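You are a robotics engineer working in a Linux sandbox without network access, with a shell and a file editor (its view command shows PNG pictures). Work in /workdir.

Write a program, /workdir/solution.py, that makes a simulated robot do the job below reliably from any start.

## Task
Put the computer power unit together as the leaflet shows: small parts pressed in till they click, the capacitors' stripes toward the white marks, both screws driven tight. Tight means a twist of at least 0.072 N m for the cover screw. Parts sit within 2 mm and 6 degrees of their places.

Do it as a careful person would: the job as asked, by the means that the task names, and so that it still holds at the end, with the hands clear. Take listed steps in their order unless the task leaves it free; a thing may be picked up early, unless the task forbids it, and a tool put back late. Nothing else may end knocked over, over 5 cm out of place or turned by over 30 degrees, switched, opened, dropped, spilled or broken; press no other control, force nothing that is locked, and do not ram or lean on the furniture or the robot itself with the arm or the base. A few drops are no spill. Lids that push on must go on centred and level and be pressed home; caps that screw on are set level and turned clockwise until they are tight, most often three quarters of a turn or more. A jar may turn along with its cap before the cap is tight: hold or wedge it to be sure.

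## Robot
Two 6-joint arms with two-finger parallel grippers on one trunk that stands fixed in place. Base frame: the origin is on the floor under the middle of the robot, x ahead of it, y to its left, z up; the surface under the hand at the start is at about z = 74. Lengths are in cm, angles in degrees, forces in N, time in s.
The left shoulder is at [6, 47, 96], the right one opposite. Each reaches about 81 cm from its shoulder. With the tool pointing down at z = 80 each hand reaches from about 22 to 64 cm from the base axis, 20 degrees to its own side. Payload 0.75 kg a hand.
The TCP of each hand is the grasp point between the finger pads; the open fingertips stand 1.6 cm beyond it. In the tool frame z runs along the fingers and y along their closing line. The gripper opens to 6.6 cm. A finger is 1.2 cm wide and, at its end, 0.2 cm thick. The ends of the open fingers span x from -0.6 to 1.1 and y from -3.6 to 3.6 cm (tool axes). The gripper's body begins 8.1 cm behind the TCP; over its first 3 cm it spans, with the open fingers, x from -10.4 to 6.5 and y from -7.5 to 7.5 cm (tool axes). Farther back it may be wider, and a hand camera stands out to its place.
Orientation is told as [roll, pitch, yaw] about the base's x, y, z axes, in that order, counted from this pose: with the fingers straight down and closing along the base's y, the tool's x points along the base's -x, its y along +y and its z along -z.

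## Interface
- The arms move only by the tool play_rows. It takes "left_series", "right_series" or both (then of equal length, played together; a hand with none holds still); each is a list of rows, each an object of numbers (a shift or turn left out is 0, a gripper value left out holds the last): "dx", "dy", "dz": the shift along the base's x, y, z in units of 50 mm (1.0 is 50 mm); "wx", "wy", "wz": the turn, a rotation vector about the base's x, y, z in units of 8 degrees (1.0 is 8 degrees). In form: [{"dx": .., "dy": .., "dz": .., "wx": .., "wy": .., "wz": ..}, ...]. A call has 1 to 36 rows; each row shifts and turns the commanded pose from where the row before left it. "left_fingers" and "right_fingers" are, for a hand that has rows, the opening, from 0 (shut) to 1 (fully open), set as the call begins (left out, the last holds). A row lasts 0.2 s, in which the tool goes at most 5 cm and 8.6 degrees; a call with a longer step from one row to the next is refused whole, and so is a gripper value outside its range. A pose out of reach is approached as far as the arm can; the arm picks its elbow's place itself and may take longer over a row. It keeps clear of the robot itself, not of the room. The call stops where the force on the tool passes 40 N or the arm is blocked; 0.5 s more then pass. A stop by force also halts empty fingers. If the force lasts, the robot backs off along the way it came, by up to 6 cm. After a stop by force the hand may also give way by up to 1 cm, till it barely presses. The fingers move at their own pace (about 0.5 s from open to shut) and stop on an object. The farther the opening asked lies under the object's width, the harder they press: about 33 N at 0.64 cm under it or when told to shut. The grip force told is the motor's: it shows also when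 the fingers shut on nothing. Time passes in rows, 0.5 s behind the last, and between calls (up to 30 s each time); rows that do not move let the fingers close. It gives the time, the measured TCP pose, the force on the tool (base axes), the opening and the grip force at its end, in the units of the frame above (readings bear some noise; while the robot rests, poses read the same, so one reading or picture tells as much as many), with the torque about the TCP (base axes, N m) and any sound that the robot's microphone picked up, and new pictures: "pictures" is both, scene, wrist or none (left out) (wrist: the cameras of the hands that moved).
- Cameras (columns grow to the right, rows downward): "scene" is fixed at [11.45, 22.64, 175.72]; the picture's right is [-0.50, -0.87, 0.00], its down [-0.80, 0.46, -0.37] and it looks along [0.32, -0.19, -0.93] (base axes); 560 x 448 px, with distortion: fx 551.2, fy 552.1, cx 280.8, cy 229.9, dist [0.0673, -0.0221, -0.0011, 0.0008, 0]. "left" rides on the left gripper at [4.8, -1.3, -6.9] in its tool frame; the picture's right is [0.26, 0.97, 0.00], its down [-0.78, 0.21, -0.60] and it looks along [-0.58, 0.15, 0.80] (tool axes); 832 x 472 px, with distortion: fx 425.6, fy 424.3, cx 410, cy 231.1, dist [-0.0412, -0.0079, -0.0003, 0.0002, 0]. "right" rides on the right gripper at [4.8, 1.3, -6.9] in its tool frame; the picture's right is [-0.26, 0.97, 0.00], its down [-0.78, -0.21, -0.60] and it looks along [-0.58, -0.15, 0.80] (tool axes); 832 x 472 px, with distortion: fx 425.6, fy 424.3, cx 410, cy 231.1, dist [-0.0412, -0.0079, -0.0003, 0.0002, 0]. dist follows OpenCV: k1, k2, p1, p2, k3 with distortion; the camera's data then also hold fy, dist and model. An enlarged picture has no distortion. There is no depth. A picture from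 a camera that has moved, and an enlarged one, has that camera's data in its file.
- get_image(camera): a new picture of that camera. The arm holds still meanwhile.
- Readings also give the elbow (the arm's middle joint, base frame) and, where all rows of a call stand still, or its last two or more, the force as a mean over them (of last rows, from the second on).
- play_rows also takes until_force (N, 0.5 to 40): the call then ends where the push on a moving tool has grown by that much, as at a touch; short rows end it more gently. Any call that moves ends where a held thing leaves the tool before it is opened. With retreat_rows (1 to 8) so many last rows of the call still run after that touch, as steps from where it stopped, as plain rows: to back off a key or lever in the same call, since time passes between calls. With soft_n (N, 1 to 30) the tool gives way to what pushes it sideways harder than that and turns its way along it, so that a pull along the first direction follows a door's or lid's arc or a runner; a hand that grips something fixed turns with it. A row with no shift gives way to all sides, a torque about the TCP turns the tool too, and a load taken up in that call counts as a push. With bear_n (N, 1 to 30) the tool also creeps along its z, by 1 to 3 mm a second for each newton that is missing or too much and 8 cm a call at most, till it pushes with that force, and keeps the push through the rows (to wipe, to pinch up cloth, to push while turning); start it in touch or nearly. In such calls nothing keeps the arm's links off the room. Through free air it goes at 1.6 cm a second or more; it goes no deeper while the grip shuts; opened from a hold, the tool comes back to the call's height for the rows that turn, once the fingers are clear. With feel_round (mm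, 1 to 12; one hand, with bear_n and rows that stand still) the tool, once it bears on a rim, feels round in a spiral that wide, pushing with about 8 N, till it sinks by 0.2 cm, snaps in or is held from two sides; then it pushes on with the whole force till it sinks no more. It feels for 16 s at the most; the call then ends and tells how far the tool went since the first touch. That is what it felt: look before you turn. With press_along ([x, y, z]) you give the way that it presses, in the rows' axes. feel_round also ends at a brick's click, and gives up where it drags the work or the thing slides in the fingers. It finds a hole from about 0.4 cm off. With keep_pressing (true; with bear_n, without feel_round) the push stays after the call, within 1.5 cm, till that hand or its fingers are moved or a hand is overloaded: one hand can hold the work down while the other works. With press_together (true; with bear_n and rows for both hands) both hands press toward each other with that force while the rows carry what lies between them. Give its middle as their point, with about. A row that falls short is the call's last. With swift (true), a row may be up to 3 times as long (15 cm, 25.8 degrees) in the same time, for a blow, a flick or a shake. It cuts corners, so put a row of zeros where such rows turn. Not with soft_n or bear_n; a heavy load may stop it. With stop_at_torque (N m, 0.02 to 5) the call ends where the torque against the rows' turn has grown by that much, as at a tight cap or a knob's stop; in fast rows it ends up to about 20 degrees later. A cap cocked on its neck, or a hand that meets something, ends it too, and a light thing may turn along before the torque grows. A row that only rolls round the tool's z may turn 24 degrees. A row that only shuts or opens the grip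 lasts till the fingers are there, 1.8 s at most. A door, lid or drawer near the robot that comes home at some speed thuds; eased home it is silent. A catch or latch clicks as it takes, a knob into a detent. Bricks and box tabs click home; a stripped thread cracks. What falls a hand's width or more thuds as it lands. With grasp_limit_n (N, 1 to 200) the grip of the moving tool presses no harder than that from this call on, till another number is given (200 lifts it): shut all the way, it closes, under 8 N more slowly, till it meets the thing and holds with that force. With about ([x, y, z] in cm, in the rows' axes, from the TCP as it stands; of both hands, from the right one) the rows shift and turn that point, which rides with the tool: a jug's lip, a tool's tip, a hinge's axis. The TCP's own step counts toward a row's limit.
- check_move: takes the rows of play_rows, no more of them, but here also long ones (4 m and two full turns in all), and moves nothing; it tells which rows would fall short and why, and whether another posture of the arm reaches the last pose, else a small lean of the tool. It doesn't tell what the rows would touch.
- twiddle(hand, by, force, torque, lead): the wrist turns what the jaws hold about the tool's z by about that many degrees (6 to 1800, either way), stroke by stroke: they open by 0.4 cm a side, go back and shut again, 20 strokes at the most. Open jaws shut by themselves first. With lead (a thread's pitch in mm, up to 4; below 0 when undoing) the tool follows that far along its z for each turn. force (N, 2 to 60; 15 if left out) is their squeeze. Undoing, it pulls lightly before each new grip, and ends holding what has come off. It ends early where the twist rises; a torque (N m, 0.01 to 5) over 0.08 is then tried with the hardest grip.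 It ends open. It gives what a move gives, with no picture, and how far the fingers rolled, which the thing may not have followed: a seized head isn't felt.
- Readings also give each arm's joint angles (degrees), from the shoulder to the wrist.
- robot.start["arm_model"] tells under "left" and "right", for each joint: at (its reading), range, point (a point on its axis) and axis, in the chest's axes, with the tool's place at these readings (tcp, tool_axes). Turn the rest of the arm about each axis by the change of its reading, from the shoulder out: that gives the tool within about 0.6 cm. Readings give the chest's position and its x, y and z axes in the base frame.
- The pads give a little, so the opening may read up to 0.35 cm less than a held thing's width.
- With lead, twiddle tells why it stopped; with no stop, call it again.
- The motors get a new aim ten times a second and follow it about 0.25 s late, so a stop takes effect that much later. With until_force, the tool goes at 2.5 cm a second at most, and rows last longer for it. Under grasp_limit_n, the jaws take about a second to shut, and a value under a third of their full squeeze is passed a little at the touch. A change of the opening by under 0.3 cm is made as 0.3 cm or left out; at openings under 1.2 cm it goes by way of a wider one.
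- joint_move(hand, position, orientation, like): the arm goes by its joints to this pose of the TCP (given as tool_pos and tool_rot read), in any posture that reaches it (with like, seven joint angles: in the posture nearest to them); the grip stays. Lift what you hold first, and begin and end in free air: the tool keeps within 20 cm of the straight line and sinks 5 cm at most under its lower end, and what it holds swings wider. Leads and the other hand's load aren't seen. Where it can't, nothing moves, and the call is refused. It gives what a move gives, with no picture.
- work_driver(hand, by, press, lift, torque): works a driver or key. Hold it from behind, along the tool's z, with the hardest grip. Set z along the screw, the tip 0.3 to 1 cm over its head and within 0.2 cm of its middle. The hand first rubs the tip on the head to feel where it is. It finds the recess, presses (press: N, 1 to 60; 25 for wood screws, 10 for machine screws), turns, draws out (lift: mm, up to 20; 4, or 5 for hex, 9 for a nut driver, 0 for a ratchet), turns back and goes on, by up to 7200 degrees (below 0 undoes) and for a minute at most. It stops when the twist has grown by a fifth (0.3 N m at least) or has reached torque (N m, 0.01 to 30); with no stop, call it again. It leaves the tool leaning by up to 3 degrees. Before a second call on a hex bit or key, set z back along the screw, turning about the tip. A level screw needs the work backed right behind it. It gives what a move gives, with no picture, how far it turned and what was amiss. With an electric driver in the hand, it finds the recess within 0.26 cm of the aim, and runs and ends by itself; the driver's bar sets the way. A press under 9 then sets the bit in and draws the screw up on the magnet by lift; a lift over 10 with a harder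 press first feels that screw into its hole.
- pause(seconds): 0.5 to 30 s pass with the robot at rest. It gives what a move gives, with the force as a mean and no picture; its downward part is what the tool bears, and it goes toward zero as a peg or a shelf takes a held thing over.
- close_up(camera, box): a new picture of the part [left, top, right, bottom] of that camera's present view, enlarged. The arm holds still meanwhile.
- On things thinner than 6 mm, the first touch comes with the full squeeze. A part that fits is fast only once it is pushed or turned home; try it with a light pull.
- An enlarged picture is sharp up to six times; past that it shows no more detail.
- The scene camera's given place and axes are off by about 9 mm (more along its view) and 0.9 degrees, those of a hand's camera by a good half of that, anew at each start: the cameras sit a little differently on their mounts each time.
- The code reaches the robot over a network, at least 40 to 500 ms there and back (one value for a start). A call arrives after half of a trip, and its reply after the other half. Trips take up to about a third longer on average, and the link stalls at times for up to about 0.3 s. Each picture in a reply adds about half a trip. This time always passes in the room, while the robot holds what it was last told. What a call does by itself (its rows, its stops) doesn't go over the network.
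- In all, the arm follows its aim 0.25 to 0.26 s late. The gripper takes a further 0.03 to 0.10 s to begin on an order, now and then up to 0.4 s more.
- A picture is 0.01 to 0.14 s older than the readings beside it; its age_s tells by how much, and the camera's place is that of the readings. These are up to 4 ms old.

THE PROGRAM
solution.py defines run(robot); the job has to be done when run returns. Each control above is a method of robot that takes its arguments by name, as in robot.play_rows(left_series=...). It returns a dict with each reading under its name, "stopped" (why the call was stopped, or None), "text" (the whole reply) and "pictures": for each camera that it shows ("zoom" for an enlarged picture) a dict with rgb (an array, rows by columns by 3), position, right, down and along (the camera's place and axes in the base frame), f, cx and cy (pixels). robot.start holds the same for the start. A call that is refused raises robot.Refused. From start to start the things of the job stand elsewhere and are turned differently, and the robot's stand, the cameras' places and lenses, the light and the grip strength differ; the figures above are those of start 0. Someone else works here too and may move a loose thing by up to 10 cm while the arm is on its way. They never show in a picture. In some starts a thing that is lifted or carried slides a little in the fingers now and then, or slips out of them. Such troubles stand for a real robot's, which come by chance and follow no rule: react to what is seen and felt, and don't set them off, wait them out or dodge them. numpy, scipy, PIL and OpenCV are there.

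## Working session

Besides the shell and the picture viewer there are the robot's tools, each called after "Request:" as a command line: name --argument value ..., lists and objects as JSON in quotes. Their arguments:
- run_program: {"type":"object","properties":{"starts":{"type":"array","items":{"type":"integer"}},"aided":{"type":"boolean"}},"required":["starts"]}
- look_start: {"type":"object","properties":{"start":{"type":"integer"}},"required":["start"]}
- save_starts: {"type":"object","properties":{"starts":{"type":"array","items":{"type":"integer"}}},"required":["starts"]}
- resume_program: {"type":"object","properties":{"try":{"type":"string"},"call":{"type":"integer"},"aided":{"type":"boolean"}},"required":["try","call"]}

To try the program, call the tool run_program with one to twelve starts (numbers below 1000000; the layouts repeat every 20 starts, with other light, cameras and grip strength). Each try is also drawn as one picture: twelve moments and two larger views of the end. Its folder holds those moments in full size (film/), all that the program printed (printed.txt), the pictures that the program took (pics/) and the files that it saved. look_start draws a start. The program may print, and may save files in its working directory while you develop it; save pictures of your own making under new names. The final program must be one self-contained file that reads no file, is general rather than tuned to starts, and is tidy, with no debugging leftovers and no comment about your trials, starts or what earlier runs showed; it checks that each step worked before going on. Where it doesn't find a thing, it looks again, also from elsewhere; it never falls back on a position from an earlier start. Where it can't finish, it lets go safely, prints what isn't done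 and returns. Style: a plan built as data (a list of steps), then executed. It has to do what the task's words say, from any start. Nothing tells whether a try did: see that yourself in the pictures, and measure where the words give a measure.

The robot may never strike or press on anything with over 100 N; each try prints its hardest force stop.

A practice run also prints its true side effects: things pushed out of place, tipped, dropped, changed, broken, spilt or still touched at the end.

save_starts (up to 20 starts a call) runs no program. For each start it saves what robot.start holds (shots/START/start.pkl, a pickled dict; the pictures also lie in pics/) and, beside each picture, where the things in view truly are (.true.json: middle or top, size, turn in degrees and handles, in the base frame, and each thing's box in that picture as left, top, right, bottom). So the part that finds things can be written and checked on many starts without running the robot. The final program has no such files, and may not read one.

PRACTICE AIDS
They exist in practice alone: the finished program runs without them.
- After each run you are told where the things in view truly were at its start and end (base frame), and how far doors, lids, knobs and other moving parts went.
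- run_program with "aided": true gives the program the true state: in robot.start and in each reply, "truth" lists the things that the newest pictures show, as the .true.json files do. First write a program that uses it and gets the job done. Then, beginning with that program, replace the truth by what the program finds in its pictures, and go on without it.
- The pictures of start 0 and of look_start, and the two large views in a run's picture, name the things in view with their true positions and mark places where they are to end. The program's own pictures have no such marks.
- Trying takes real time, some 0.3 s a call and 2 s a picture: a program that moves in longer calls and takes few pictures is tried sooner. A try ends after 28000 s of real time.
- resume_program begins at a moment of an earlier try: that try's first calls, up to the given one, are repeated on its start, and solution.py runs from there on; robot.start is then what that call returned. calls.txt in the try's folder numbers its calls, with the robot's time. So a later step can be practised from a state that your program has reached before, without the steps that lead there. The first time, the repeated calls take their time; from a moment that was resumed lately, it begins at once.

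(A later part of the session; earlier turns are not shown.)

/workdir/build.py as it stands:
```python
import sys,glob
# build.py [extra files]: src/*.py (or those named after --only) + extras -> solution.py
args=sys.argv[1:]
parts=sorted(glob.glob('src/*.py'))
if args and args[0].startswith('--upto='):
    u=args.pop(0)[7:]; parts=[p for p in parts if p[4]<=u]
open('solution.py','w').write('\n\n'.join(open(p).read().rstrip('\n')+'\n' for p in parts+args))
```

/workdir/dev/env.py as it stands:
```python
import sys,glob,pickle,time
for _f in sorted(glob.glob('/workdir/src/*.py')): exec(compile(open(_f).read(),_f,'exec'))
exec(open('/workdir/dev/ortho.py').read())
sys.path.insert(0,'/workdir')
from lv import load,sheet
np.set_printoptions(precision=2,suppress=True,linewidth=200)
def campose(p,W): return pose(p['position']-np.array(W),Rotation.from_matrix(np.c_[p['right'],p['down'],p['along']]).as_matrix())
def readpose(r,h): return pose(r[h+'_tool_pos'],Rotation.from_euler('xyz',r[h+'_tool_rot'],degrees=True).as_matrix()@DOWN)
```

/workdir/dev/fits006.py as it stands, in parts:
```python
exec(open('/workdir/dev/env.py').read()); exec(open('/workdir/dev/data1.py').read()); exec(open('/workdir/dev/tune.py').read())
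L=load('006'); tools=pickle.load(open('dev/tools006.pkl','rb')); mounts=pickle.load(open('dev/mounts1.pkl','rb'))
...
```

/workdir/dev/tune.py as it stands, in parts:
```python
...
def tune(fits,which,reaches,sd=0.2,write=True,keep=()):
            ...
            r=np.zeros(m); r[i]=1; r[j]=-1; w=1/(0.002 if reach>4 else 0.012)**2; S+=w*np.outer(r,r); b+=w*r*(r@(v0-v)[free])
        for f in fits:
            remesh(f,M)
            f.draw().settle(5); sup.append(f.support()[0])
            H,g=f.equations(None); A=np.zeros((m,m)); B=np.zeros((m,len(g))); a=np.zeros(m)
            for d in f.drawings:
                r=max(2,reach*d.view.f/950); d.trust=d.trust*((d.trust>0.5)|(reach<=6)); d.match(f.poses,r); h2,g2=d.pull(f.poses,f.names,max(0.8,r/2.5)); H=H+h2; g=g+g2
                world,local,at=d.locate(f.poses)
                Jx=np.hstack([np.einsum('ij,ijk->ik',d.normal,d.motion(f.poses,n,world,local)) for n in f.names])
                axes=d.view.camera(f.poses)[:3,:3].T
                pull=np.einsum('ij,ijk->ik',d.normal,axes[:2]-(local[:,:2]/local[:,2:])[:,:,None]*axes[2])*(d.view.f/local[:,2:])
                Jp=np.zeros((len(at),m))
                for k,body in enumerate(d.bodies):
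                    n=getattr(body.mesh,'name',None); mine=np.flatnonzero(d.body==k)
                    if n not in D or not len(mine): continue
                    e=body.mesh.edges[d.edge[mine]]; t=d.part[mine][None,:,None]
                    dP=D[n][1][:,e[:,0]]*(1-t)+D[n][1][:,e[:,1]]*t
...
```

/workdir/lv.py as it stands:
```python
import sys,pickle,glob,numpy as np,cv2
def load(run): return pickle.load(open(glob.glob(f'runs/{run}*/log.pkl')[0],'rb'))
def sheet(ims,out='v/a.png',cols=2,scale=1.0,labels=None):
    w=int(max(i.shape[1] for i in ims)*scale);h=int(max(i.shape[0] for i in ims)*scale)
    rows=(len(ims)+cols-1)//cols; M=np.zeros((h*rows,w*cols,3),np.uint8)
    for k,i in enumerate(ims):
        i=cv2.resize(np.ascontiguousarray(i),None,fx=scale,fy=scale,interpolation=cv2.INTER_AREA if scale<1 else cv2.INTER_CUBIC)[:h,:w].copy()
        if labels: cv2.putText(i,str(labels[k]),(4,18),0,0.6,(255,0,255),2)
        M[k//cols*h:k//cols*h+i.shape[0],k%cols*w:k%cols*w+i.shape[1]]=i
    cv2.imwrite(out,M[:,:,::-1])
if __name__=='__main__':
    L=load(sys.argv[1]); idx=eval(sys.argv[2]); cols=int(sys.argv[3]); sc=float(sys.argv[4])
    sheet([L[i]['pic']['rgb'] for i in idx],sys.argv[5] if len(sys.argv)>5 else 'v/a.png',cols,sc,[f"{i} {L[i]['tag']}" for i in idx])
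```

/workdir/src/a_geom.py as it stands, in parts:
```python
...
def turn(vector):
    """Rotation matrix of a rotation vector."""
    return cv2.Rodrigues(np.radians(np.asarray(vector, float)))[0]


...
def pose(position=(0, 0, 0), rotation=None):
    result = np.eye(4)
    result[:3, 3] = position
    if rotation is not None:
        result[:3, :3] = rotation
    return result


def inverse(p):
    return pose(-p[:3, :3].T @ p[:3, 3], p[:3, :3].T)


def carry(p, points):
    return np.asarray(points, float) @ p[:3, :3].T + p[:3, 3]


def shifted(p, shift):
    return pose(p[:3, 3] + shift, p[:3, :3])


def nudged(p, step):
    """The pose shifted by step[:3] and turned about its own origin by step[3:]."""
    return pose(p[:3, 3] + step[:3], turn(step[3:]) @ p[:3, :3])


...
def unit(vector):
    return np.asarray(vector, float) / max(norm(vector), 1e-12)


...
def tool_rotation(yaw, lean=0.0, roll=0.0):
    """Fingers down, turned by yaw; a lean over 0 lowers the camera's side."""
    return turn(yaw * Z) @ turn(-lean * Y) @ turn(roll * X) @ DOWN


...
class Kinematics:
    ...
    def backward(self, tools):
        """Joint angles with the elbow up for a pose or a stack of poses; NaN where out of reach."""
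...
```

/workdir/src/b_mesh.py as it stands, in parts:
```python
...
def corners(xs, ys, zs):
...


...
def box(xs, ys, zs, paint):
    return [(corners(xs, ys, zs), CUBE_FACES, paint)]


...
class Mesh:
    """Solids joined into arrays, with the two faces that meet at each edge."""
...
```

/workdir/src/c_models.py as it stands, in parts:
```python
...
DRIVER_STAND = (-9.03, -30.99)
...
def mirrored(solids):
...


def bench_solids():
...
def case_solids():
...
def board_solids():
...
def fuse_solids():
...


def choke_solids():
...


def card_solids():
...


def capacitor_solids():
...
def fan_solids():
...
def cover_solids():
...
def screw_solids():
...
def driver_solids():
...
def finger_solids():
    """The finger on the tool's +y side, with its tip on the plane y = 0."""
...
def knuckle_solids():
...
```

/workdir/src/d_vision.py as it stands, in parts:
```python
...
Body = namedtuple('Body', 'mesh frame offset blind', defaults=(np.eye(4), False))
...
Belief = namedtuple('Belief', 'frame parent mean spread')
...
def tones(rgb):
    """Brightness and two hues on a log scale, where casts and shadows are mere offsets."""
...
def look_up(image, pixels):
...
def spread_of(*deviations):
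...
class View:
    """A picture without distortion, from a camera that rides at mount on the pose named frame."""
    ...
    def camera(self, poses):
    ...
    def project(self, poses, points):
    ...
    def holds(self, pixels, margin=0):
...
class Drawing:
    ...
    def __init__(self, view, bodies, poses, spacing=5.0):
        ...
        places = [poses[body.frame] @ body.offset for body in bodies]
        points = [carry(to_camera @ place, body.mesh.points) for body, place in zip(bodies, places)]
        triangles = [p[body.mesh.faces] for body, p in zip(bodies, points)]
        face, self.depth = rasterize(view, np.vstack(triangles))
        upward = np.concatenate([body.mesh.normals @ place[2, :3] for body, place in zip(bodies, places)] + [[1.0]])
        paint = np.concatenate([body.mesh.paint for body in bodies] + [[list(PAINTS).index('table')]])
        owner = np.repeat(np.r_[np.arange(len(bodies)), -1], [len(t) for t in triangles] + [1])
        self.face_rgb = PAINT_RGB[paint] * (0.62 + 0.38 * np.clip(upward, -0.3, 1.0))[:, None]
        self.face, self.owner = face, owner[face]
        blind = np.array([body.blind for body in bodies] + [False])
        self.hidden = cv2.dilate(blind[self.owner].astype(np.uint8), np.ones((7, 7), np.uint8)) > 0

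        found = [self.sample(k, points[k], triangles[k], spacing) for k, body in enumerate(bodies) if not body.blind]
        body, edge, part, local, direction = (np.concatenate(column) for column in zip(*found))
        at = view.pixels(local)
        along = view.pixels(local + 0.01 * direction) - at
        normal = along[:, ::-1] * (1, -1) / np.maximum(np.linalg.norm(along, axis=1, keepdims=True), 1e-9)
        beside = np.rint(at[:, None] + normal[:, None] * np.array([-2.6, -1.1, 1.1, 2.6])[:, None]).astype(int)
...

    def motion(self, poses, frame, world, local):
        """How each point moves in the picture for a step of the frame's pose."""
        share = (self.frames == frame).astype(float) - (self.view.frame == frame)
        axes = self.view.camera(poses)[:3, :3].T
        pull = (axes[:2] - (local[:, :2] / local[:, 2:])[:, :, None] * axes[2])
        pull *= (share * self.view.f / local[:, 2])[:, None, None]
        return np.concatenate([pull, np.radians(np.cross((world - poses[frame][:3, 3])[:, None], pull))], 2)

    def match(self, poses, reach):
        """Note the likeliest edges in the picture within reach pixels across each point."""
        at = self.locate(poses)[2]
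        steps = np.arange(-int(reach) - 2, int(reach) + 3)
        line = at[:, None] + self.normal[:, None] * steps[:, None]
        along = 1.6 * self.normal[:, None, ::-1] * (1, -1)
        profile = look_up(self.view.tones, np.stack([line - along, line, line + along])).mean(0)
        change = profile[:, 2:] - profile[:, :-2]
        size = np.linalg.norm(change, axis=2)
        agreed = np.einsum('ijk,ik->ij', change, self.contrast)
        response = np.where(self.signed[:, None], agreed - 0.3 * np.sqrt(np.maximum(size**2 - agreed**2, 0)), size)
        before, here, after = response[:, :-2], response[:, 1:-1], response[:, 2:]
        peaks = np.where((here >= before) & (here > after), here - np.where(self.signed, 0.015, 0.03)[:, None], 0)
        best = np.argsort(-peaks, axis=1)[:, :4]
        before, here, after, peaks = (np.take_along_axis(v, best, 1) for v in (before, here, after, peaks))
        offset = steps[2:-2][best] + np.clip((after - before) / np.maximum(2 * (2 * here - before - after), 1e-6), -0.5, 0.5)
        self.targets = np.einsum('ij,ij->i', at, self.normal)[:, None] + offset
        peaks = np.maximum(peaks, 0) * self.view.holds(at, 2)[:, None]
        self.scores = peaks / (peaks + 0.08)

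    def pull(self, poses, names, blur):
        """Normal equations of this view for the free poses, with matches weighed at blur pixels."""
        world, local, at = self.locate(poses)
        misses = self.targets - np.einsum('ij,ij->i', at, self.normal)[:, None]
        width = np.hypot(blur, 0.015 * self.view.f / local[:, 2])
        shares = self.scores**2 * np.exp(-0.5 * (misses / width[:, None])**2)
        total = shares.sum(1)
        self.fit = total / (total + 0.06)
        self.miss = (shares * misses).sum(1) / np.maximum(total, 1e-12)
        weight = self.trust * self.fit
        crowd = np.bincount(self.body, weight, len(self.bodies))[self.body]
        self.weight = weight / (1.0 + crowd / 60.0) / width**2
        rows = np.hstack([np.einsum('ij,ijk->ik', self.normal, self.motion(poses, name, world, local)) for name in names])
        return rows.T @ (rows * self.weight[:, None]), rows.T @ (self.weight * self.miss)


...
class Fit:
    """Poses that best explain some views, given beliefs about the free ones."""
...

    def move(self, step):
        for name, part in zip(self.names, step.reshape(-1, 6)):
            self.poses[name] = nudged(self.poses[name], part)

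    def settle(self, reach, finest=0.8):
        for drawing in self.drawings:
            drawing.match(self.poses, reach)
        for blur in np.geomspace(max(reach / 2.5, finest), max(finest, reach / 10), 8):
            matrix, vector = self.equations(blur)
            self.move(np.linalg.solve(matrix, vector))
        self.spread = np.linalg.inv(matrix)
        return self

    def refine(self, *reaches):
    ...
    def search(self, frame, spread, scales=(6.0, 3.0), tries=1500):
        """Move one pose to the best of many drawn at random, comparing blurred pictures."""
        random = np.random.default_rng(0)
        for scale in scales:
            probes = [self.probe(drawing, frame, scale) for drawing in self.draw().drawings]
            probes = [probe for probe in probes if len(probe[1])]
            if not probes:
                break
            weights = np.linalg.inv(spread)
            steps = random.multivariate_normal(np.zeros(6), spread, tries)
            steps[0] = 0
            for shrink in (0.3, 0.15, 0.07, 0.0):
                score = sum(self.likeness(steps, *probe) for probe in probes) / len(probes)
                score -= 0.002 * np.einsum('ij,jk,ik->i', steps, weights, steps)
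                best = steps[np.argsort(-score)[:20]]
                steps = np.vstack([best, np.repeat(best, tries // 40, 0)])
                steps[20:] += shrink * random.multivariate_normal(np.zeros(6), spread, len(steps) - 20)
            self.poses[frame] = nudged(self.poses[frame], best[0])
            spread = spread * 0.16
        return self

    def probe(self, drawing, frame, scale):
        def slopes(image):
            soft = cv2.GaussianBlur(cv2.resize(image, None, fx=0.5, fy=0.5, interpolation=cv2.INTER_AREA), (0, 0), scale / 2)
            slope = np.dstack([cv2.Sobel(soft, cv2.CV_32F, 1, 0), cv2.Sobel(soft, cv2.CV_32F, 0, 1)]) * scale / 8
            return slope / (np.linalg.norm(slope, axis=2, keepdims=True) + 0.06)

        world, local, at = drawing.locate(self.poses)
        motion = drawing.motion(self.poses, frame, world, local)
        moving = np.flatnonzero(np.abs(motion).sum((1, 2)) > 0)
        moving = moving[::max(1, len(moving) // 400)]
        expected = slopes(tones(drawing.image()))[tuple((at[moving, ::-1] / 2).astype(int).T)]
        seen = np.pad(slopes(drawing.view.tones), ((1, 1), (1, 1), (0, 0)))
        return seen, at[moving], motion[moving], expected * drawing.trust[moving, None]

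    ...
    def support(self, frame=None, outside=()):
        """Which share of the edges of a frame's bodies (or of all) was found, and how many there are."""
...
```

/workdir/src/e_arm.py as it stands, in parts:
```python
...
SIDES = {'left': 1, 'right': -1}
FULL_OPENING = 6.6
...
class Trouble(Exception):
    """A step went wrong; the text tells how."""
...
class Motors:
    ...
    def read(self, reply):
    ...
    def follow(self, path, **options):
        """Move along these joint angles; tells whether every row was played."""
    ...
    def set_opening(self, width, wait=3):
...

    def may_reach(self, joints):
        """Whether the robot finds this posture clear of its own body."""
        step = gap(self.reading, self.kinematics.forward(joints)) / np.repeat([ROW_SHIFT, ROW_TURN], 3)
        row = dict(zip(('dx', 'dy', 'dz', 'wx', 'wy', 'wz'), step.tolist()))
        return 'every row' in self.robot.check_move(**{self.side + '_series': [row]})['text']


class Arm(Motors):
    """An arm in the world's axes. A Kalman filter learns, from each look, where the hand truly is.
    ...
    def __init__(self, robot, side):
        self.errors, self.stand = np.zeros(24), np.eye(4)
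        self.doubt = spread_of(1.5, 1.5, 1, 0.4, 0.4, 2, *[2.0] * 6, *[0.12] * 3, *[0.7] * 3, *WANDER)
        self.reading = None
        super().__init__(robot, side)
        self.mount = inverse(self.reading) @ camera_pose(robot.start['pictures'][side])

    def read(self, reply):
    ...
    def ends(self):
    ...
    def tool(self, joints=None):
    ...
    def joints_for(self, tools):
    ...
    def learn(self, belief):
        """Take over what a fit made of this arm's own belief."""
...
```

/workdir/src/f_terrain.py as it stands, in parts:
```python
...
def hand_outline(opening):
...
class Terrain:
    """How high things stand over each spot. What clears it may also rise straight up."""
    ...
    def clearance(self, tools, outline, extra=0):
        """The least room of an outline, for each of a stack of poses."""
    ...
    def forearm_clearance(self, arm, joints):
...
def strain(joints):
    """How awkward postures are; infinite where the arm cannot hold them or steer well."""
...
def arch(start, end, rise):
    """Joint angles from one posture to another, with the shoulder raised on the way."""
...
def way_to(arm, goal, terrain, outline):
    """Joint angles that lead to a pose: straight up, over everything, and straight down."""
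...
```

```bash
cd /workdir; python3 - <<'E'
s=open('src/d_vision.py').read()
s=s.replace("""        self.face, self.owner = face, owner[face]
""","""        self.face, self.owner, self.paint = face, owner[face], paint[face]
""")
s=s.replace("""        self.weight = weight / (1.0 + crowd / 60.0) / width**2
        rows = np.hstack([np.einsum('ij,ijk->ik', self.normal, self.motion(poses, name, world, local)) for name in names])
""","""        self.weight = 0.25 * weight / (1.0 + crowd / 60.0) / width**2
        across = np.einsum('ij,ijk->ik', self.normal, self.drift(poses, local))
        rows = np.hstack([self.share(name)[:, None] * np.c_[across, np.radians(np.cross(world - poses[name][:3, 3], across))]
                          for name in names])
""")
i=s.index('    def motion(self, poses, frame'); j=s.index('    def match(self')
s=s[:i]+'''    def share(self, frame):
        """For each point: 1 if it rides on the frame, -1 if the camera does, 0 if both or neither."""
        return (self.frames == frame).astype(float) - (self.view.frame == frame)

    def drift(self, poses, local):
        """How each point moves in the picture for a shift in the world."""
        axes = self.view.camera(poses)[:3, :3].T
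        return (axes[:2] - (local[:, :2] / local[:, 2:])[:, :, None] * axes[2]) * (self.view.f / local[:, 2])[:, None, None]

'''+s[j:]
s=s.replace("""        motion = drawing.motion(self.poses, frame, world, local)
        moving = np.flatnonzero(np.abs(motion).sum((1, 2)) > 0)
""","""        drift = drawing.drift(self.poses, local) * drawing.share(frame)[:, None, None]
        motion = np.concatenate([drift, np.radians(np.cross((world - self.poses[frame][:3, 3])[:, None], drift))], 2)
        moving = np.flatnonzero(drawing.share(frame))
""")
s=s.replace("""    def move(self, step):
        for name, part in zip(self.names, step.reshape(-1, 6)):
            self.poses[name] = nudged(self.poses[name], part)
""","""    def move(self, step):
        for name, part in zip(self.names, step.reshape(-1, 6)):
            self.poses[name] = nudged(self.poses[name], part)

    def carry_along(self, frame, moved):
        \"\"\"Put a frame at a new pose, together with the frames that rest on it.\"\"\"
        change = moved @ inverse(self.poses[frame])
        for name in self.riders(frame):
            self.poses[name] = change @ self.poses[name]

    def riders(self, frame):
        return [frame] + [name for b in self.beliefs if b.parent == frame for name in self.riders(b.frame)]
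""")
s=s.replace("""            self.poses[frame] = nudged(self.poses[frame], best[0])
""","""            self.carry_along(frame, nudged(self.poses[frame], best[0]))
""")
s=s.replace("""        drift = drawing.drift(self.poses, local) * drawing.share(frame)[:, None, None]
""","""        share = sum(drawing.share(name) for name in self.riders(frame))
        drift = drawing.drift(self.poses, local) * share[:, None, None]
""").replace("moving = np.flatnonzero(drawing.share(frame))","moving = np.flatnonzero(share)")
open('src/d_vision.py','w').write(s)
t=open('dev/tune.py').read()
t=t.replace("Jx=np.hstack([np.einsum('ij,ijk->ik',d.normal,d.motion(f.poses,n,world,local)) for n in f.names])",
"ac=np.einsum('ij,ijk->ik',d.normal,d.drift(f.poses,local)); Jx=np.hstack([d.share(n)[:,None]*np.c_[ac,np.radians(np.cross(world-f.poses[n][:3,3],ac))] for n in f.names])")
open('dev/tune.py','w').write(t)
E
cat > src/g_scene.py <<'E'
# ---------------------------------------------------------------- what is where

MESHES = {name: Mesh(solids) for name, solids in dict(
    bench=bench_solids(), case=case_solids(), board=board_solids(), fuse=fuse_solids(), choke=choke_solids(),
    card=card_solids(), capacitor=capacitor_solids(), fan=fan_solids(), cover=cover_solids(), screw=screw_solids(),
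    driver=driver_solids(), finger=finger_solids(), finger2=mirrored(finger_solids()), knuckle=knuckle_solids(),
    knuckle2=mirrored(knuckle_solids())).items()}
LEAFLET = Mesh([solid for k in range(9) for solid in box((17 + 1.5 * k, 40), (-34, 34), (-1, 3 * k + 2.5), 'white')])
TRUNK = Mesh(box((-5, 17.2), (-62, 62), (70, 83.5), 'black'))
UNSEEN = Mesh(box((-15, 15), (-38, 42), (0, 9.3), 'black'))
BENCH_HEIGHT = 75.2

# Where the kit's holders keep their parts, and how closely.
HELD_READY = {
    'case': (pose((1, 0, 0)), (0.06, 0.06, 0.01, 0.05, 0.05, 0.5)),
    'board': (pose((6, 17.1, 1.36)), (0.1, 0.1, 0.03, 0.3, 0.3, 1)),
    'fuse': (pose((-11.5, 17, 1.1)), (0.03, 0.05, 0.03, 1, 0.1, 1)),
    'card': (pose((-11.5, 26.5, 0.3)), (0.08, 0.05, 0.03, 1, 3, 2)),
    'driver': (pose((*DRIVER_STAND, 0)), (0.3, 0.3, 0.1, 3, 3, 0.1)),
}
LEAST_DOUBT = spread_of(0.01, 0.01, 0.01, 0.1, 0.1, 0.1)


def kind_of(name):
    return name.split()[0]


def finger_bodies(frame, opening, blind):
    return [Body(MESHES[name + suffix], frame, pose(sign * opening / 2 * Y), blind or name == 'knuckle')
            for name in ('finger', 'knuckle') for suffix, sign in (('', 1), ('2', -1))]


def locate_bench(views):
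    """The pose of the work board in the base frame: the oblong that covers the most brown."""
    xs, ys = np.arange(-10, 110, 0.5), np.arange(-70, 80, 0.5)
    ground = np.stack(np.broadcast_arrays(xs[:, None], ys, BENCH_HEIGHT), -1)
    votes = np.zeros(ground.shape[:2], np.float32)
    for view in views:
        lit, hues = view.tones[..., 0] > 3.45, view.tones[..., 1:]
        hues = hues - np.median(hues[lit & (hues[..., 0] < np.median(hues[lit][:, 0]))], 0)
        brown = np.square((hues - (0.5, 0.07)) / (0.16, 0.08)).sum(-1) < 2.4
        pixels = view.project({'base': np.eye(4)}, ground)
        votes += look_up(np.float32(brown - 0.5 * (lit & (hues[..., 0] < 0.2))), pixels) * view.holds(pixels)
    around = corners(*[np.arange(-45, 45.1, 0.5)] * 2, [0]).reshape(181, 181, 3)
    best = []
    for yaw in range(-12, 13, 2):
        outside = (np.abs(around @ turn(yaw * Z)[:, :2]) - (15, 38)).max(-1)
        shape = np.float32(2.0 * (outside < 0) - (outside < 4))
        _, score, _, (column, row) = cv2.minMaxLoc(cv2.filter2D(votes, -1, shape, borderType=cv2.BORDER_CONSTANT))
        best.append((score, xs[row], ys[column], yaw))
    _, x, y, yaw = max(best)
    return pose((x, y, BENCH_HEIGHT), turn(yaw * Z))


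class Scene:
    """Beliefs about the parts, kept true by the pictures of the hand cameras."""

    def __init__(self, robot):
        self.robot = robot
        self.arms = {side: Arm(robot, side) for side in SIDES}
        self.beliefs = {name: Belief(name, 'world', place, spread_of(*doubt)) for name, (place, doubt) in HELD_READY.items()}
        self.surveyed = False

    def pose_of(self, name):
        if name in self.beliefs:
            return self.pose_of(self.beliefs[name].parent) @ self.beliefs[name].mean
        return self.arms[name].tool() if name in self.arms else np.eye(4)

    def poses(self):
        return {name: self.pose_of(name) for name in ['world', *self.arms, *self.beliefs]}

    def bodies(self, without=()):
        return [Body(MESHES['bench'], 'world')] + [
            Body(MESHES[kind_of(name)], name) for name in self.beliefs if name not in without]

    def put(self, name, parent, place, doubt):
        """Believe that a part lies at this place in the world and from now on rides on parent."""
        self.beliefs[name] = Belief(name, parent, inverse(self.pose_of(parent)) @ place, spread_of(*doubt))

    def terrain(self, arm, without=()):
        held = [name for name, belief in self.beliefs.items() if belief.parent in self.arms]
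        things = [(body.mesh, self.pose_of(body.frame)) for body in self.bodies([*held, *without])]
        things += [(LEAFLET, np.eye(4)), (TRUNK, arm.ends()[0])] + [(UNSEEN, np.eye(4))] * (not self.surveyed)
        return Terrain(things)

    def view(self, arm, around=None):
        """A new picture from a hand's camera, enlarged to take in some points if they are given."""
        if around is None:
            picture = self.robot.get_image(camera=arm.side)['pictures'][arm.side]
        else:
            picture = self.robot.close_up(camera=arm.side, box=self.zoom_box(arm, around))['pictures']['zoom']
        return View(picture, arm.side, arm.mount, finger_bodies(arm.side, arm.gape(), True))

    def zoom_box(self, arm, points):
        wide = self.robot.start['pictures'][arm.side]
        size = np.array(wide['rgb'].shape[1::-1])
        local = carry(inverse(arm.tool() @ arm.mount), points)
        pixels = wide['f'] * local[:, :2] / np.maximum(local[:, 2:], 2.0) + (wide['cx'], wide['cy'])
        low, high = np.clip(pixels.min(0), 0, size), np.clip(pixels.max(0), 0, size)
        half = size / 2 * np.clip(((high - low) / size).max(), 0.25, 1.0)
        middle = np.clip((low + high) / 2, half, size - half)
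        return [int(value) for value in (*(middle - half), *(middle + half))]

    def fit(self, arm, views):
        return Fit(views, self.bodies(), self.poses(), [arm.belief(), *self.beliefs.values()])

    def adopt(self, arm, fit):
        arm.learn(fit.belief(arm.side))
        for name, old in self.beliefs.items():
            new = fit.belief(name, old.parent)
            self.beliefs[name] = new._replace(spread=new.spread + LEAST_DOUBT * (np.diag(new.spread) < 0.98 * np.diag(old.spread)))

    def calibrate_camera(self, arm):
        """Find where a camera sits on its hand from how the fingers show; returns a view with open fingers."""
        views = []
        for opening in (1.2, 2.6, 4.4, FULL_OPENING):
            arm.set_opening(opening)
            picture = self.robot.get_image(camera=arm.side)['pictures'][arm.side]
            views.append(View(picture, 'camera', np.eye(4), finger_bodies('hand', arm.opening, False)))
        belief = Belief('camera', 'hand', arm.mount, spread_of(0.5, 0.5, 0.5, 0.5, 0.5, 0.5))
        fit = Fit(views, [], {'hand': np.eye(4), 'camera': arm.mount}, [belief])
        fit.search('camera', belief.spread, (12, 6)).refine(20, 10, 6, 4)
        if fit.support()[0] < 0.6:
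            raise Trouble(f'the {arm.side} camera does not show its fingers clearly')
        arm.mount = fit.poses['camera']
        return picture
E
python3 - <<'E'
s=open('/workdir/src/e_arm.py').read()
s=s.replace("""    def may_reach(self""","""    def gape(self):
        \"\"\"The true gap between the fingers; the reading is less while they squeeze.\"\"\"
        return self.opening + 0.15 * (self.reply[self.side + '_finger_force'] > 15)

    def may_reach(self""")
open('/workdir/src/e_arm.py','w').write(s)
E
cat > dev/rec.py <<'E'
import pickle,time,traceback,copy
np.set_printoptions(precision=2,suppress=True,linewidth=200)
class Recorder:
    def __init__(s,robot):
        s.robot=robot; s.start=robot.start; s.Refused=robot.Refused; s.log=[]; s.notes=[]; s.npic=0; s.t0=time.time(); s.inside=0
    def __getattr__(s,name):
        if name.startswith('__'): raise AttributeError(name)
        def call(**k):
            t=time.time(); r=getattr(s.robot,name)(**k); s.inside+=time.time()-t
            for p in (r.get('pictures') or {}).values(): p['index']=s.npic; s.npic+=1
            s.log.append((name,k,slim(r))); return r
        return call
    def note(s,tag,**k): s.notes.append(dict(tag=tag,call=len(s.log),**copy.deepcopy(k)))
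    def save(s):
        pickle.dump(dict(start=slim(s.start),log=s.log,notes=s.notes),open('rec.pkl','wb'))
        print('calls',len(s.log),'pics',s.npic,'real %.0f s, robot %.0f s'%(time.time()-s.t0,s.inside))
def slim(r):
    r=dict(r); r['pictures']={c:{k:v for k,v in p.items() if k!='rgb'} for c,p in (r.get('pictures') or {}).items()}; return r
E
cat > dev/x4.py <<'E'
def viewpoints(arm, target, distance, terrain, opening=FULL_OPENING):
    rotations = np.array([tool_rotation(yaw, lean, roll) for yaw in range(-180, 180, 20)
                          for lean in (-36, -24, -12, 0, 12, 24, 36) for roll in (-15, 0, 15)])
    ray = unit(np.array([0.3, 0, 1.6]) - arm.mount[:3, 3])
    tools = np.tile(np.eye(4), (len(rotations), 1, 1))
    tools[:, :3, :3], tools[:, :3, 3] = rotations, target - rotations @ (arm.mount[:3, 3] + distance * ray)
    joints = arm.joints_for(tools)
    cost = strain(joints) + (np.degrees(np.arccos(-(rotations @ ray)[:, 2])) / 20)**2 + 0.004 * np.abs(joints - arm.joints).sum(1)
    fine = np.flatnonzero(np.isfinite(cost))
    fine = fine[(terrain.clearance(tools[fine], hand_outline(opening), 3) > 0) & (terrain.forearm_clearance(arm, joints[fine]) > 0)]
    return tools[fine[np.argsort(cost[fine])]]
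def high(arm,position,yaw,lean):
    s=SIDES[arm.side]; T=pose(np.multiply(position,(1,s,1)),tool_rotation(s*yaw,lean))
    up=shifted(arm.reading,max(0,106-arm.reading[2,3])*Z); q=arm.kinematics.backward(up)
    if not np.isfinite(q).all(): q=arm.joints
    if not arm.follow([*arch(arm.joints,q,0),*arch(q,arm.kinematics.backward(T),3)]): print('FAIL high',arm.reply['text'][:300])
def run(robot):
    robot=Recorder(robot)
    try:
        S=Scene(robot); b=[t for t in robot.start['truth'] if t['name']=='brown work board'][0]['centre']
        high(S.arms['right'],(28,48,110),0,0)
        for side,spots in (('left',[(5,30),(-8,26),(7,13),(-8,6)]),('right',[(-8,-8),(8,-10),(9,-24),(-7,-22)])):
            arm=S.arms[side]; high(arm,(25,20,113),-15,-10)
            try: S.calibrate_camera(arm)
            except Trouble as e: print(e)
            robot.note('high',side=side,mount=arm.mount)
            arm.stand=pose((-b[0],-b[1],-75.2)); T=S.terrain(arm)
            for x,y in spots:
                V=viewpoints(arm,np.array([x,y,0.]),27,T)
                path=way_to(arm,V[0],T,hand_outline(6.6)) if len(V) else None
                if path is None: print('no way',side,x,y,len(V)); continue
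                if not arm.follow(path): print('FAIL',side,x,y,arm.reply['text'][:200])
                S.view(arm); robot.note('survey',side=side,spot=(x,y))
            high(arm,(28,48,110),0,0)
    except Exception: traceback.print_exc()
    robot.save()
E
python3 build.py dev/rec.py dev/x4.py; python3 -c "import solution"
```

```text
(no output)
```

Request:
run_program --starts '[0]' --aided true

```text
start 0: the program ran to its end; ended at 83 s after 37 calls; force stops 0; side effects: none; picture: runs/012_start0/film.png
truly, at the start (base frame, cm): supply board middle [48.5, 22.6, 78.6], turned -90.0 degrees; case fan middle [35.4, 37.4, 79.2], turned 164.0 degrees; supply cover middle [47.4, -17.9, 79.8], turned 69.0 degrees; ceramic fuse middle [31.0, 22.5, 76.3], turned -90.0 degrees; copper choke middle [43.6, 37.6, 75.8], turned -58.0 degrees; control card middle [31.0, 32.0, 77.8], turned -90.0 degrees; capacitor middle [32.5, -3.2, 76.3], turned 76.0 degrees; capacitor middle [52.4, 41.1, 76.3], turned -55.0 degrees; cover screw middle [37.7, -4.1, 75.5], turned -167.0 degrees; cover screw middle [35.2, -19.8, 75.5], turned 155.0 degrees; cross screwdriver middle [33.8, -25.9, 85.4], turned -115.0 degrees; steel supply case middle [43.5, 5.4, 79.3], turned -90.0 degrees; brown work board middle [42.5, 5.5, 78.3], turned -90.0 degrees; power unit leaflet middle [72.1, 3.7, 87.3], turned -86.0 degrees
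truly, at the end (base frame, cm): supply board middle [48.5, 22.6, 78.6], turned -90.0 degrees; case fan middle [35.4, 37.4, 79.2], turned 164.0 degrees; supply cover middle [47.4, -17.9, 79.8], turned 69.0 degrees; ceramic fuse middle [31.0, 22.5, 76.3], turned -90.0 degrees; copper choke middle [43.6, 37.6, 75.8], turned -58.0 degrees; control card middle [31.0, 32.0, 77.8], turned -90.0 degrees; capacitor middle [32.5, -3.2, 76.3], turned 76.0 degrees; capacitor middle [52.4, 41.1, 76.3], turned -55.0 degrees; cover screw middle [37.7, -4.1, 75.5], turned -167.0 degrees; cover screw middle [35.2, -19.8, 75.5], turned 155.0 degrees; cross screwdriver middle [33.8, -25.9, 85.4], turned -115.0 degrees
calls 37 pics 16 real 45 s, robot 44 s
```

```bash
cd /workdir; cat >> dev/env.py <<'E'
def loadrec(run):
    d=sorted(glob.glob(f'/workdir/runs/{run}*'))[0]; R=pickle.load(open(d+'/rec.pkl','rb')); R['dir']=d
    R['files']=[f for f in sorted(glob.glob(d+'/pics/*.png'),key=lambda f:int(f.split('/')[-1].split('_')[0])) if not f.split('/')[-1].startswith('000')]
    for c,p in R['start']['pictures'].items():
        try: p['rgb']=cv2.imread(f'{d}/pics/000_{c}.png')[:,:,::-1]
        except Exception: pass
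    return R
def picof(R,p):
    if isinstance(p,int): p=[q for n,k,r in R['log'] for q in r['pictures'].values()][p]
    return dict(p,rgb=np.ascontiguousarray(cv2.imread(R['files'][p['index']])[:,:,::-1]))
E
cat > /tmp/a.py <<'E'
exec(open('/workdir/dev/env.py').read())
R=loadrec('012'); sheet([picof(R,i)['rgb'] for i in (1,3,4,5,6,7,11,12,13,14,15)],'v/a.png',3,0.56,[1,3,4,5,6,7,11,12,13,14,15])
E
rm -f v/a.png; python3 /tmp/a.py
```

```text
(no output)
```

View /workdir/v/a.png

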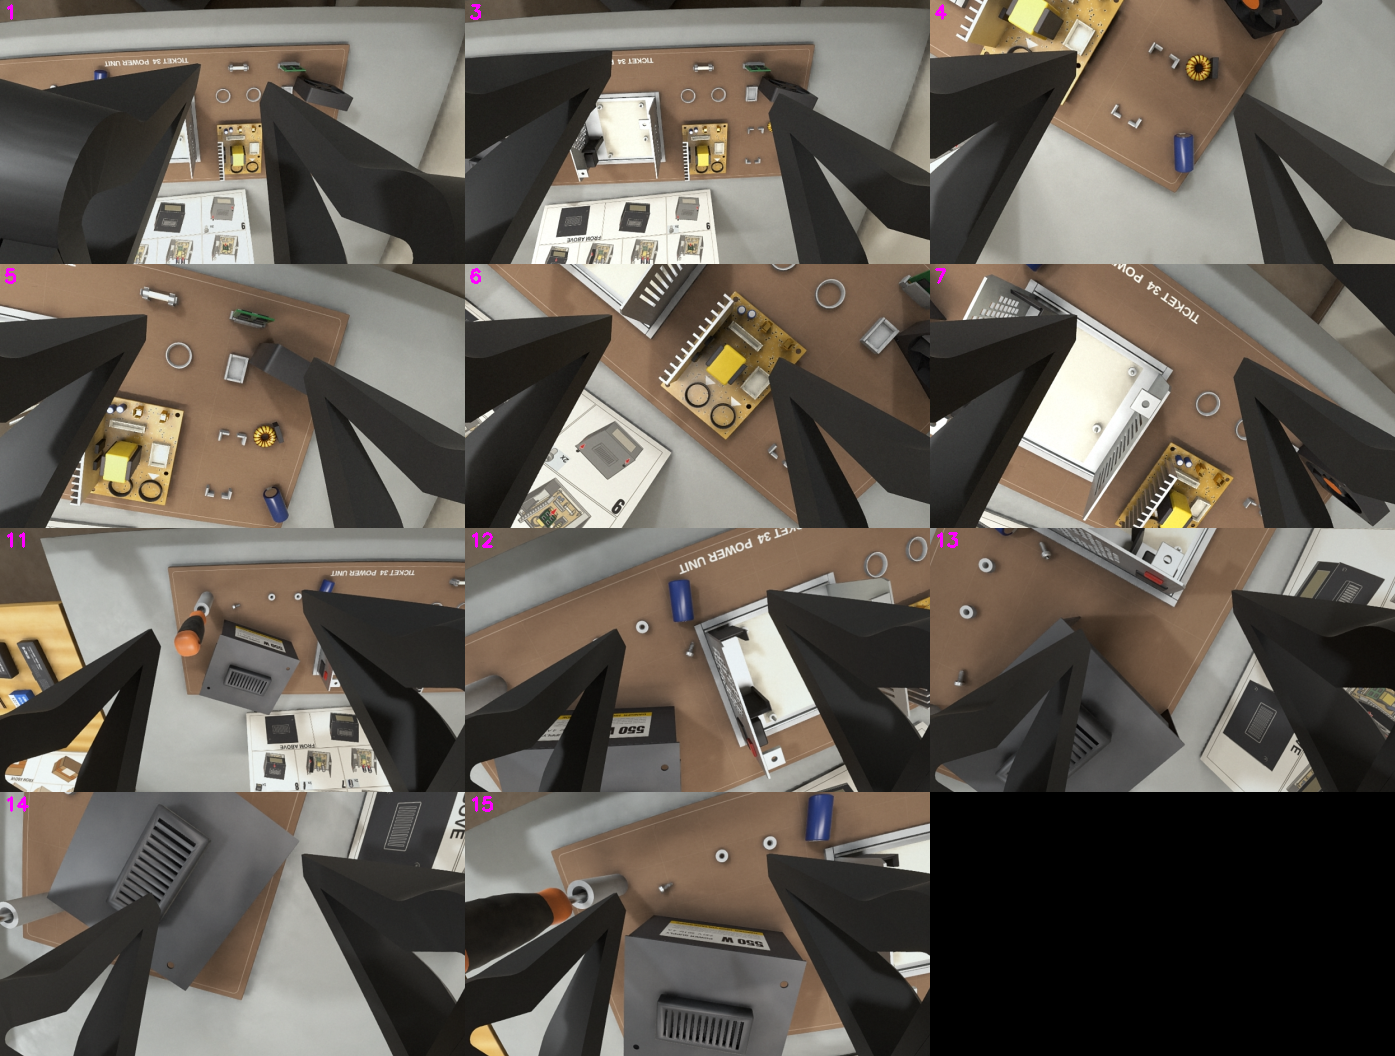

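Request:
run_program --starts '[2,3,5,11,14,17]' --aided true

```text
start 2: the program ran to its end; ended at 66 s after 37 calls; force stops 0; side effects: none; picture: runs/013_start2/film.png
truly, at the start (base frame, cm): supply board middle [43.5, 17.6, 78.6], turned -90.0 degrees; case fan middle [28.0, 35.8, 79.2], turned -114.0 degrees; supply cover middle [42.5, -19.0, 79.8], turned -90.0 degrees; ceramic fuse middle [26.0, 17.5, 76.3], turned -90.0 degrees; copper choke middle [33.2, 18.2, 76.0], turned -54.0 degrees; control card middle [26.0, 27.0, 77.8], turned -90.0 degrees; capacitor middle [50.9, -0.2, 76.3], turned -7.0 degrees; capacitor middle [24.9, 12.5, 76.3], turned -16.0 degrees; cover screw middle [25.8, -23.8, 75.5], turned -151.0 degrees; cover screw middle [50.5, 5.4, 75.5], turned -16.0 degrees; cross screwdriver middle [28.8, -30.9, 85.4], turned -115.0 degrees; steel supply case middle [38.5, 0.4, 79.3], turned -90.0 degrees; brown work board middle [37.5, 0.5, 78.3], turned -90.0 degrees
truly, at the end (base frame, cm): supply board middle [43.5, 17.6, 78.6], turned -90.0 degrees; case fan middle [28.0, 35.8, 79.2], turned -114.0 degrees; supply cover middle [42.5, -19.0, 79.8], turned -90.0 degrees; ceramic fuse middle [26.0, 17.5, 76.3], turned -90.0 degrees; copper choke middle [33.2, 18.2, 76.0], turned -54.0 degrees; control card middle [26.0, 27.0, 77.8], turned -90.0 degrees; capacitor middle [50.9, -0.2, 76.3], turned -7.0 degrees; capacitor middle [24.9, 12.5, 76.3], turned -16.0 degrees; cover screw middle [25.8, -23.8, 75.5], turned -151.0 degrees; cover screw middle [50.5, 5.4, 75.5], turned -16.0 degrees; cross screwdriver middle [28.8, -30.9, 85.4], turned -115.0 degrees
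calls 37 pics 16 real 39 s, robot 37 s

start 3: the program ran to its end; ended at 73 s after 37 calls; force stops 0; side effects: none; picture: runs/013_start3/film.png
truly, at the start (base frame, cm): supply board middle [48.5, 17.6, 78.6], turned -90.0 degrees; case fan middle [54.3, 34.2, 79.2], turned 23.0 degrees; supply cover middle [46.1, -28.3, 79.8], turned -96.0 degrees; ceramic fuse middle [31.0, 17.5, 76.3], turned -90.0 degrees; copper choke middle [41.6, 38.3, 75.8], turned 163.0 degrees; control card middle [31.0, 27.0, 77.8], turned -90.0 degrees; capacitor middle [32.6, -9.6, 76.3], turned 2.0 degrees; capacitor middle [39.2, 20.8, 76.3], turned 6.0 degrees; cover screw middle [28.8, -19.7, 75.5], turned 155.0 degrees; cover screw middle [35.2, -24.7, 75.5], turned -47.0 degrees; cross screwdriver middle [33.8, -30.9, 85.4], turned -115.0 degrees; steel supply case middle [43.5, 0.4, 79.3], turned -90.0 degrees; brown work board middle [42.5, 0.5, 78.3], turned -90.0 degrees; power unit leaflet middle [71.0, -3.4, 87.3], turned -86.0 degrees
truly, at the end (base frame, cm): supply board middle [48.5, 17.6, 78.6], turned -90.0 degrees; case fan middle [54.3, 34.2, 79.2], turned 23.0 degrees; supply cover middle [46.1, -28.3, 79.8], turned -96.0 degrees; ceramic fuse middle [31.0, 17.5, 76.3], turned -90.0 degrees; copper choke middle [41.6, 38.3, 75.8], turned 163.0 degrees; control card middle [31.0, 27.0, 77.8], turned -90.0 degrees; capacitor middle [32.6, -9.6, 76.3], turned 2.0 degrees; capacitor middle [39.2, 20.8, 76.3], turned 6.0 degrees; cover screw middle [28.8, -19.7, 75.5], turned 155.0 degrees; cover screw middle [35.2, -24.7, 75.5], turned -47.0 degrees; cross screwdriver middle [33.8, -30.9, 85.4], turned -115.0 degrees
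calls 37 pics 16 real 42 s, robot 39 s

start 5: the program ran to its end; ended at 74 s after 38 calls; force stops 0; side effects: none; picture: runs/013_start5/film.png
truly, at the start (base frame, cm): supply board middle [53.5, 17.6, 78.6], turned -90.0 degrees; case fan middle [50.9, 33.6, 79.2], turned -121.0 degrees; supply cover middle [52.7, -22.7, 79.8], turned -78.0 degrees; ceramic fuse middle [36.0, 17.5, 76.3], turned -90.0 degrees; copper choke middle [38.1, 6.1, 75.8], turned -46.0 degrees; control card middle [36.0, 27.0, 77.8], turned -90.0 degrees; capacitor middle [42.1, 32.8, 76.3], turned -177.0 degrees; capacitor middle [35.7, 1.5, 76.3], turned 126.0 degrees; cover screw middle [35.7, 10.1, 75.5], turned 67.0 degrees; cover screw middle [43.0, -10.9, 75.5], turned -112.0 degrees; steel supply case middle [48.5, 0.4, 79.3], turned -90.0 degrees; cross screwdriver middle [38.8, -30.9, 85.4], turned -115.0 degrees; brown work board middle [47.5, 0.5, 78.3], turned -90.0 degrees; power unit leaflet middle [77.6, 7.3, 87.3], turned -86.0 degrees
truly, at the end (base frame, cm): supply board middle [53.5, 17.6, 78.6], turned -90.0 degrees; case fan middle [50.9, 33.6, 79.2], turned -121.0 degrees; supply cover middle [52.7, -22.7, 79.8], turned -78.0 degrees; ceramic fuse middle [36.0, 17.5, 76.3], turned -90.0 degrees; copper choke middle [38.1, 6.1, 75.8], turned -46.0 degrees; control card middle [36.0, 27.0, 77.8], turned -90.0 degrees; capacitor middle [42.1, 32.8, 76.3], turned -177.0 degrees; capacitor middle [35.7, 1.5, 76.3], turned 126.0 degrees; cover screw middle [35.7, 10.1, 75.5], turned 67.0 degrees; cover screw middle [43.0, -10.9, 75.5], turned -112.0 degrees; cross screwdriver middle [38.8, -30.9, 85.4], turned -115.0 degrees
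calls 38 pics 16 real 43 s, robot 41 s

start 11: the program ran to its end; ended at 72 s after 37 calls; force stops 0; side effects: none; picture: runs/013_start11/film.png
truly, at the start (base frame, cm): supply board middle [43.5, 27.6, 78.6], turned -90.0 degrees; case fan middle [52.0, 39.8, 79.2], turned 3.0 degrees; supply cover middle [42.5, -9.0, 79.8], turned -90.0 degrees; copper choke middle [41.5, 44.1, 75.8], turned -170.0 degrees; control card middle [26.0, 37.0, 77.8], turned -90.0 degrees; capacitor middle [26.4, 42.1, 76.3], turned 83.0 degrees; capacitor middle [46.7, 46.3, 76.3], turned -99.0 degrees; cover screw middle [29.2, 16.6, 75.5], turned 60.0 degrees; cover screw middle [35.5, -18.4, 75.5], turned 143.0 degrees; steel supply case middle [38.5, 10.4, 79.3], turned -90.0 degrees; cross screwdriver middle [28.8, -20.9, 85.4], turned -115.0 degrees; brown work board middle [37.5, 10.5, 78.3], turned -90.0 degrees; power unit leaflet middle [67.1, 13.3, 87.3], turned -85.0 degrees
truly, at the end (base frame, cm): supply board middle [43.5, 27.6, 78.6], turned -90.0 degrees; case fan middle [52.0, 39.8, 79.2], turned 3.0 degrees; supply cover middle [42.5, -9.0, 79.8], turned -90.0 degrees; ceramic fuse middle [26.0, 27.5, 76.3], turned -90.0 degrees; copper choke middle [41.5, 44.1, 75.8], turned -170.0 degrees; control card middle [26.0, 37.0, 77.8], turned -90.0 degrees; capacitor middle [26.4, 42.1, 76.3], turned 83.0 degrees; capacitor middle [46.7, 46.3, 76.3], turned -99.0 degrees; cover screw middle [29.2, 16.6, 75.5], turned 60.0 degrees; cover screw middle [35.5, -18.4, 75.5], turned 143.0 degrees; cross screwdriver middle [28.8, -20.9, 85.4], turned -115.0 degrees; replacement battery middle [46.5, -63.5, 74.9], turned 2.0 degrees
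calls 37 pics 16 real 42 s, robot 40 s

start 14: the program ran to its end; ended at 79 s after 37 calls; force stops 0; side effects: none; picture: runs/013_start14/film.png
truly, at the start (base frame, cm): supply board middle [38.5, 22.6, 78.6], turned -90.0 degrees; case fan middle [35.0, 43.4, 79.2], turned -110.0 degrees; supply cover middle [37.6, -22.3, 79.8], turned 70.0 degrees; ceramic fuse middle [21.0, 22.5, 76.3], turned -90.0 degrees; copper choke middle [30.8, 33.1, 75.8], turned -151.0 degrees; control card middle [21.0, 32.0, 77.8], turned -90.0 degrees; capacitor middle [23.2, 11.6, 76.3], turned 134.0 degrees; capacitor middle [22.7, 6.8, 76.3], turned 139.0 degrees; cover screw middle [44.0, 4.8, 75.5], turned -98.0 degrees; cover screw middle [21.3, -1.5, 75.5], turned -158.0 degrees; cross screwdriver middle [23.8, -25.9, 85.4], turned -115.0 degrees; steel supply case middle [33.5, 5.4, 79.3], turned -90.0 degrees; brown work board middle [32.5, 5.5, 78.3], turned -90.0 degrees; power unit leaflet middle [61.2, 6.4, 87.3], turned -86.0 degrees
truly, at the end (base frame, cm): supply board middle [38.5, 22.6, 78.6], turned -90.0 degrees; case fan middle [35.0, 43.4, 79.2], turned -110.0 degrees; supply cover middle [37.6, -22.3, 79.8], turned 70.0 degrees; ceramic fuse middle [21.0, 22.5, 76.3], turned -90.0 degrees; copper choke middle [30.8, 33.1, 75.8], turned -151.0 degrees; control card middle [21.0, 32.0, 77.8], turned -90.0 degrees; capacitor middle [23.2, 11.6, 76.3], turned 134.0 degrees; capacitor middle [22.7, 6.8, 76.3], turned 139.0 degrees; cover screw middle [44.0, 4.8, 75.5], turned -98.0 degrees; cover screw middle [21.3, -1.5, 75.5], turned -158.0 degrees; cross screwdriver middle [23.8, -25.9, 85.4], turned -115.0 degrees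; replacement battery middle [41.5, -68.5, 74.9], turned 2.0 degrees
calls 37 pics 16 real 47 s, robot 45 s

start 17: the program ran to its end; ended at 86 s after 37 calls; force stops 0; side effects: none; picture: runs/013_start17/film.png
truly, at the start (base frame, cm): supply board middle [53.5, 17.6, 78.6], turned -90.0 degrees; case fan middle [60.7, 34.7, 79.2], turned 128.0 degrees; supply cover middle [52.5, -19.0, 79.8], turned -90.0 degrees; ceramic fuse middle [36.0, 17.5, 76.3], turned -90.0 degrees; copper choke middle [44.1, 30.1, 75.8], turned 158.0 degrees; control card middle [36.0, 27.0, 77.8], turned -90.0 degrees; capacitor middle [60.2, 8.2, 76.3], turned 35.0 degrees; capacitor middle [52.1, 32.6, 76.3], turned -31.0 degrees; cover screw middle [34.9, -21.4, 75.5], turned -108.0 degrees; cover screw middle [45.4, -28.7, 75.5], turned -36.0 degrees; cross screwdriver middle [38.8, -30.9, 85.4], turned -115.0 degrees; steel supply case middle [48.5, 0.4, 79.3], turned -90.0 degrees; brown work board middle [47.5, 0.5, 78.3], turned -90.0 degrees
truly, at the end (base frame, cm): supply board middle [53.5, 17.6, 78.6], turned -90.0 degrees; case fan middle [60.7, 34.7, 79.2], turned 128.0 degrees; supply cover middle [52.5, -19.0, 79.8], turned -90.0 degrees; ceramic fuse middle [36.0, 17.5, 76.3], turned -90.0 degrees; copper choke middle [44.1, 30.1, 75.8], turned 158.0 degrees; control card middle [36.0, 27.0, 77.8], turned -90.0 degrees; capacitor middle [60.2, 8.2, 76.3], turned 35.0 degrees; capacitor middle [52.1, 32.6, 76.3], turned -31.0 degrees; cover screw middle [34.9, -21.4, 75.5], turned -108.0 degrees; cover screw middle [45.4, -28.7, 75.5], turned -36.0 degrees; cross screwdriver middle [38.8, -30.9, 85.4], turned -115.0 degrees
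calls 37 pics 16 real 47 s, robot 46 s
```

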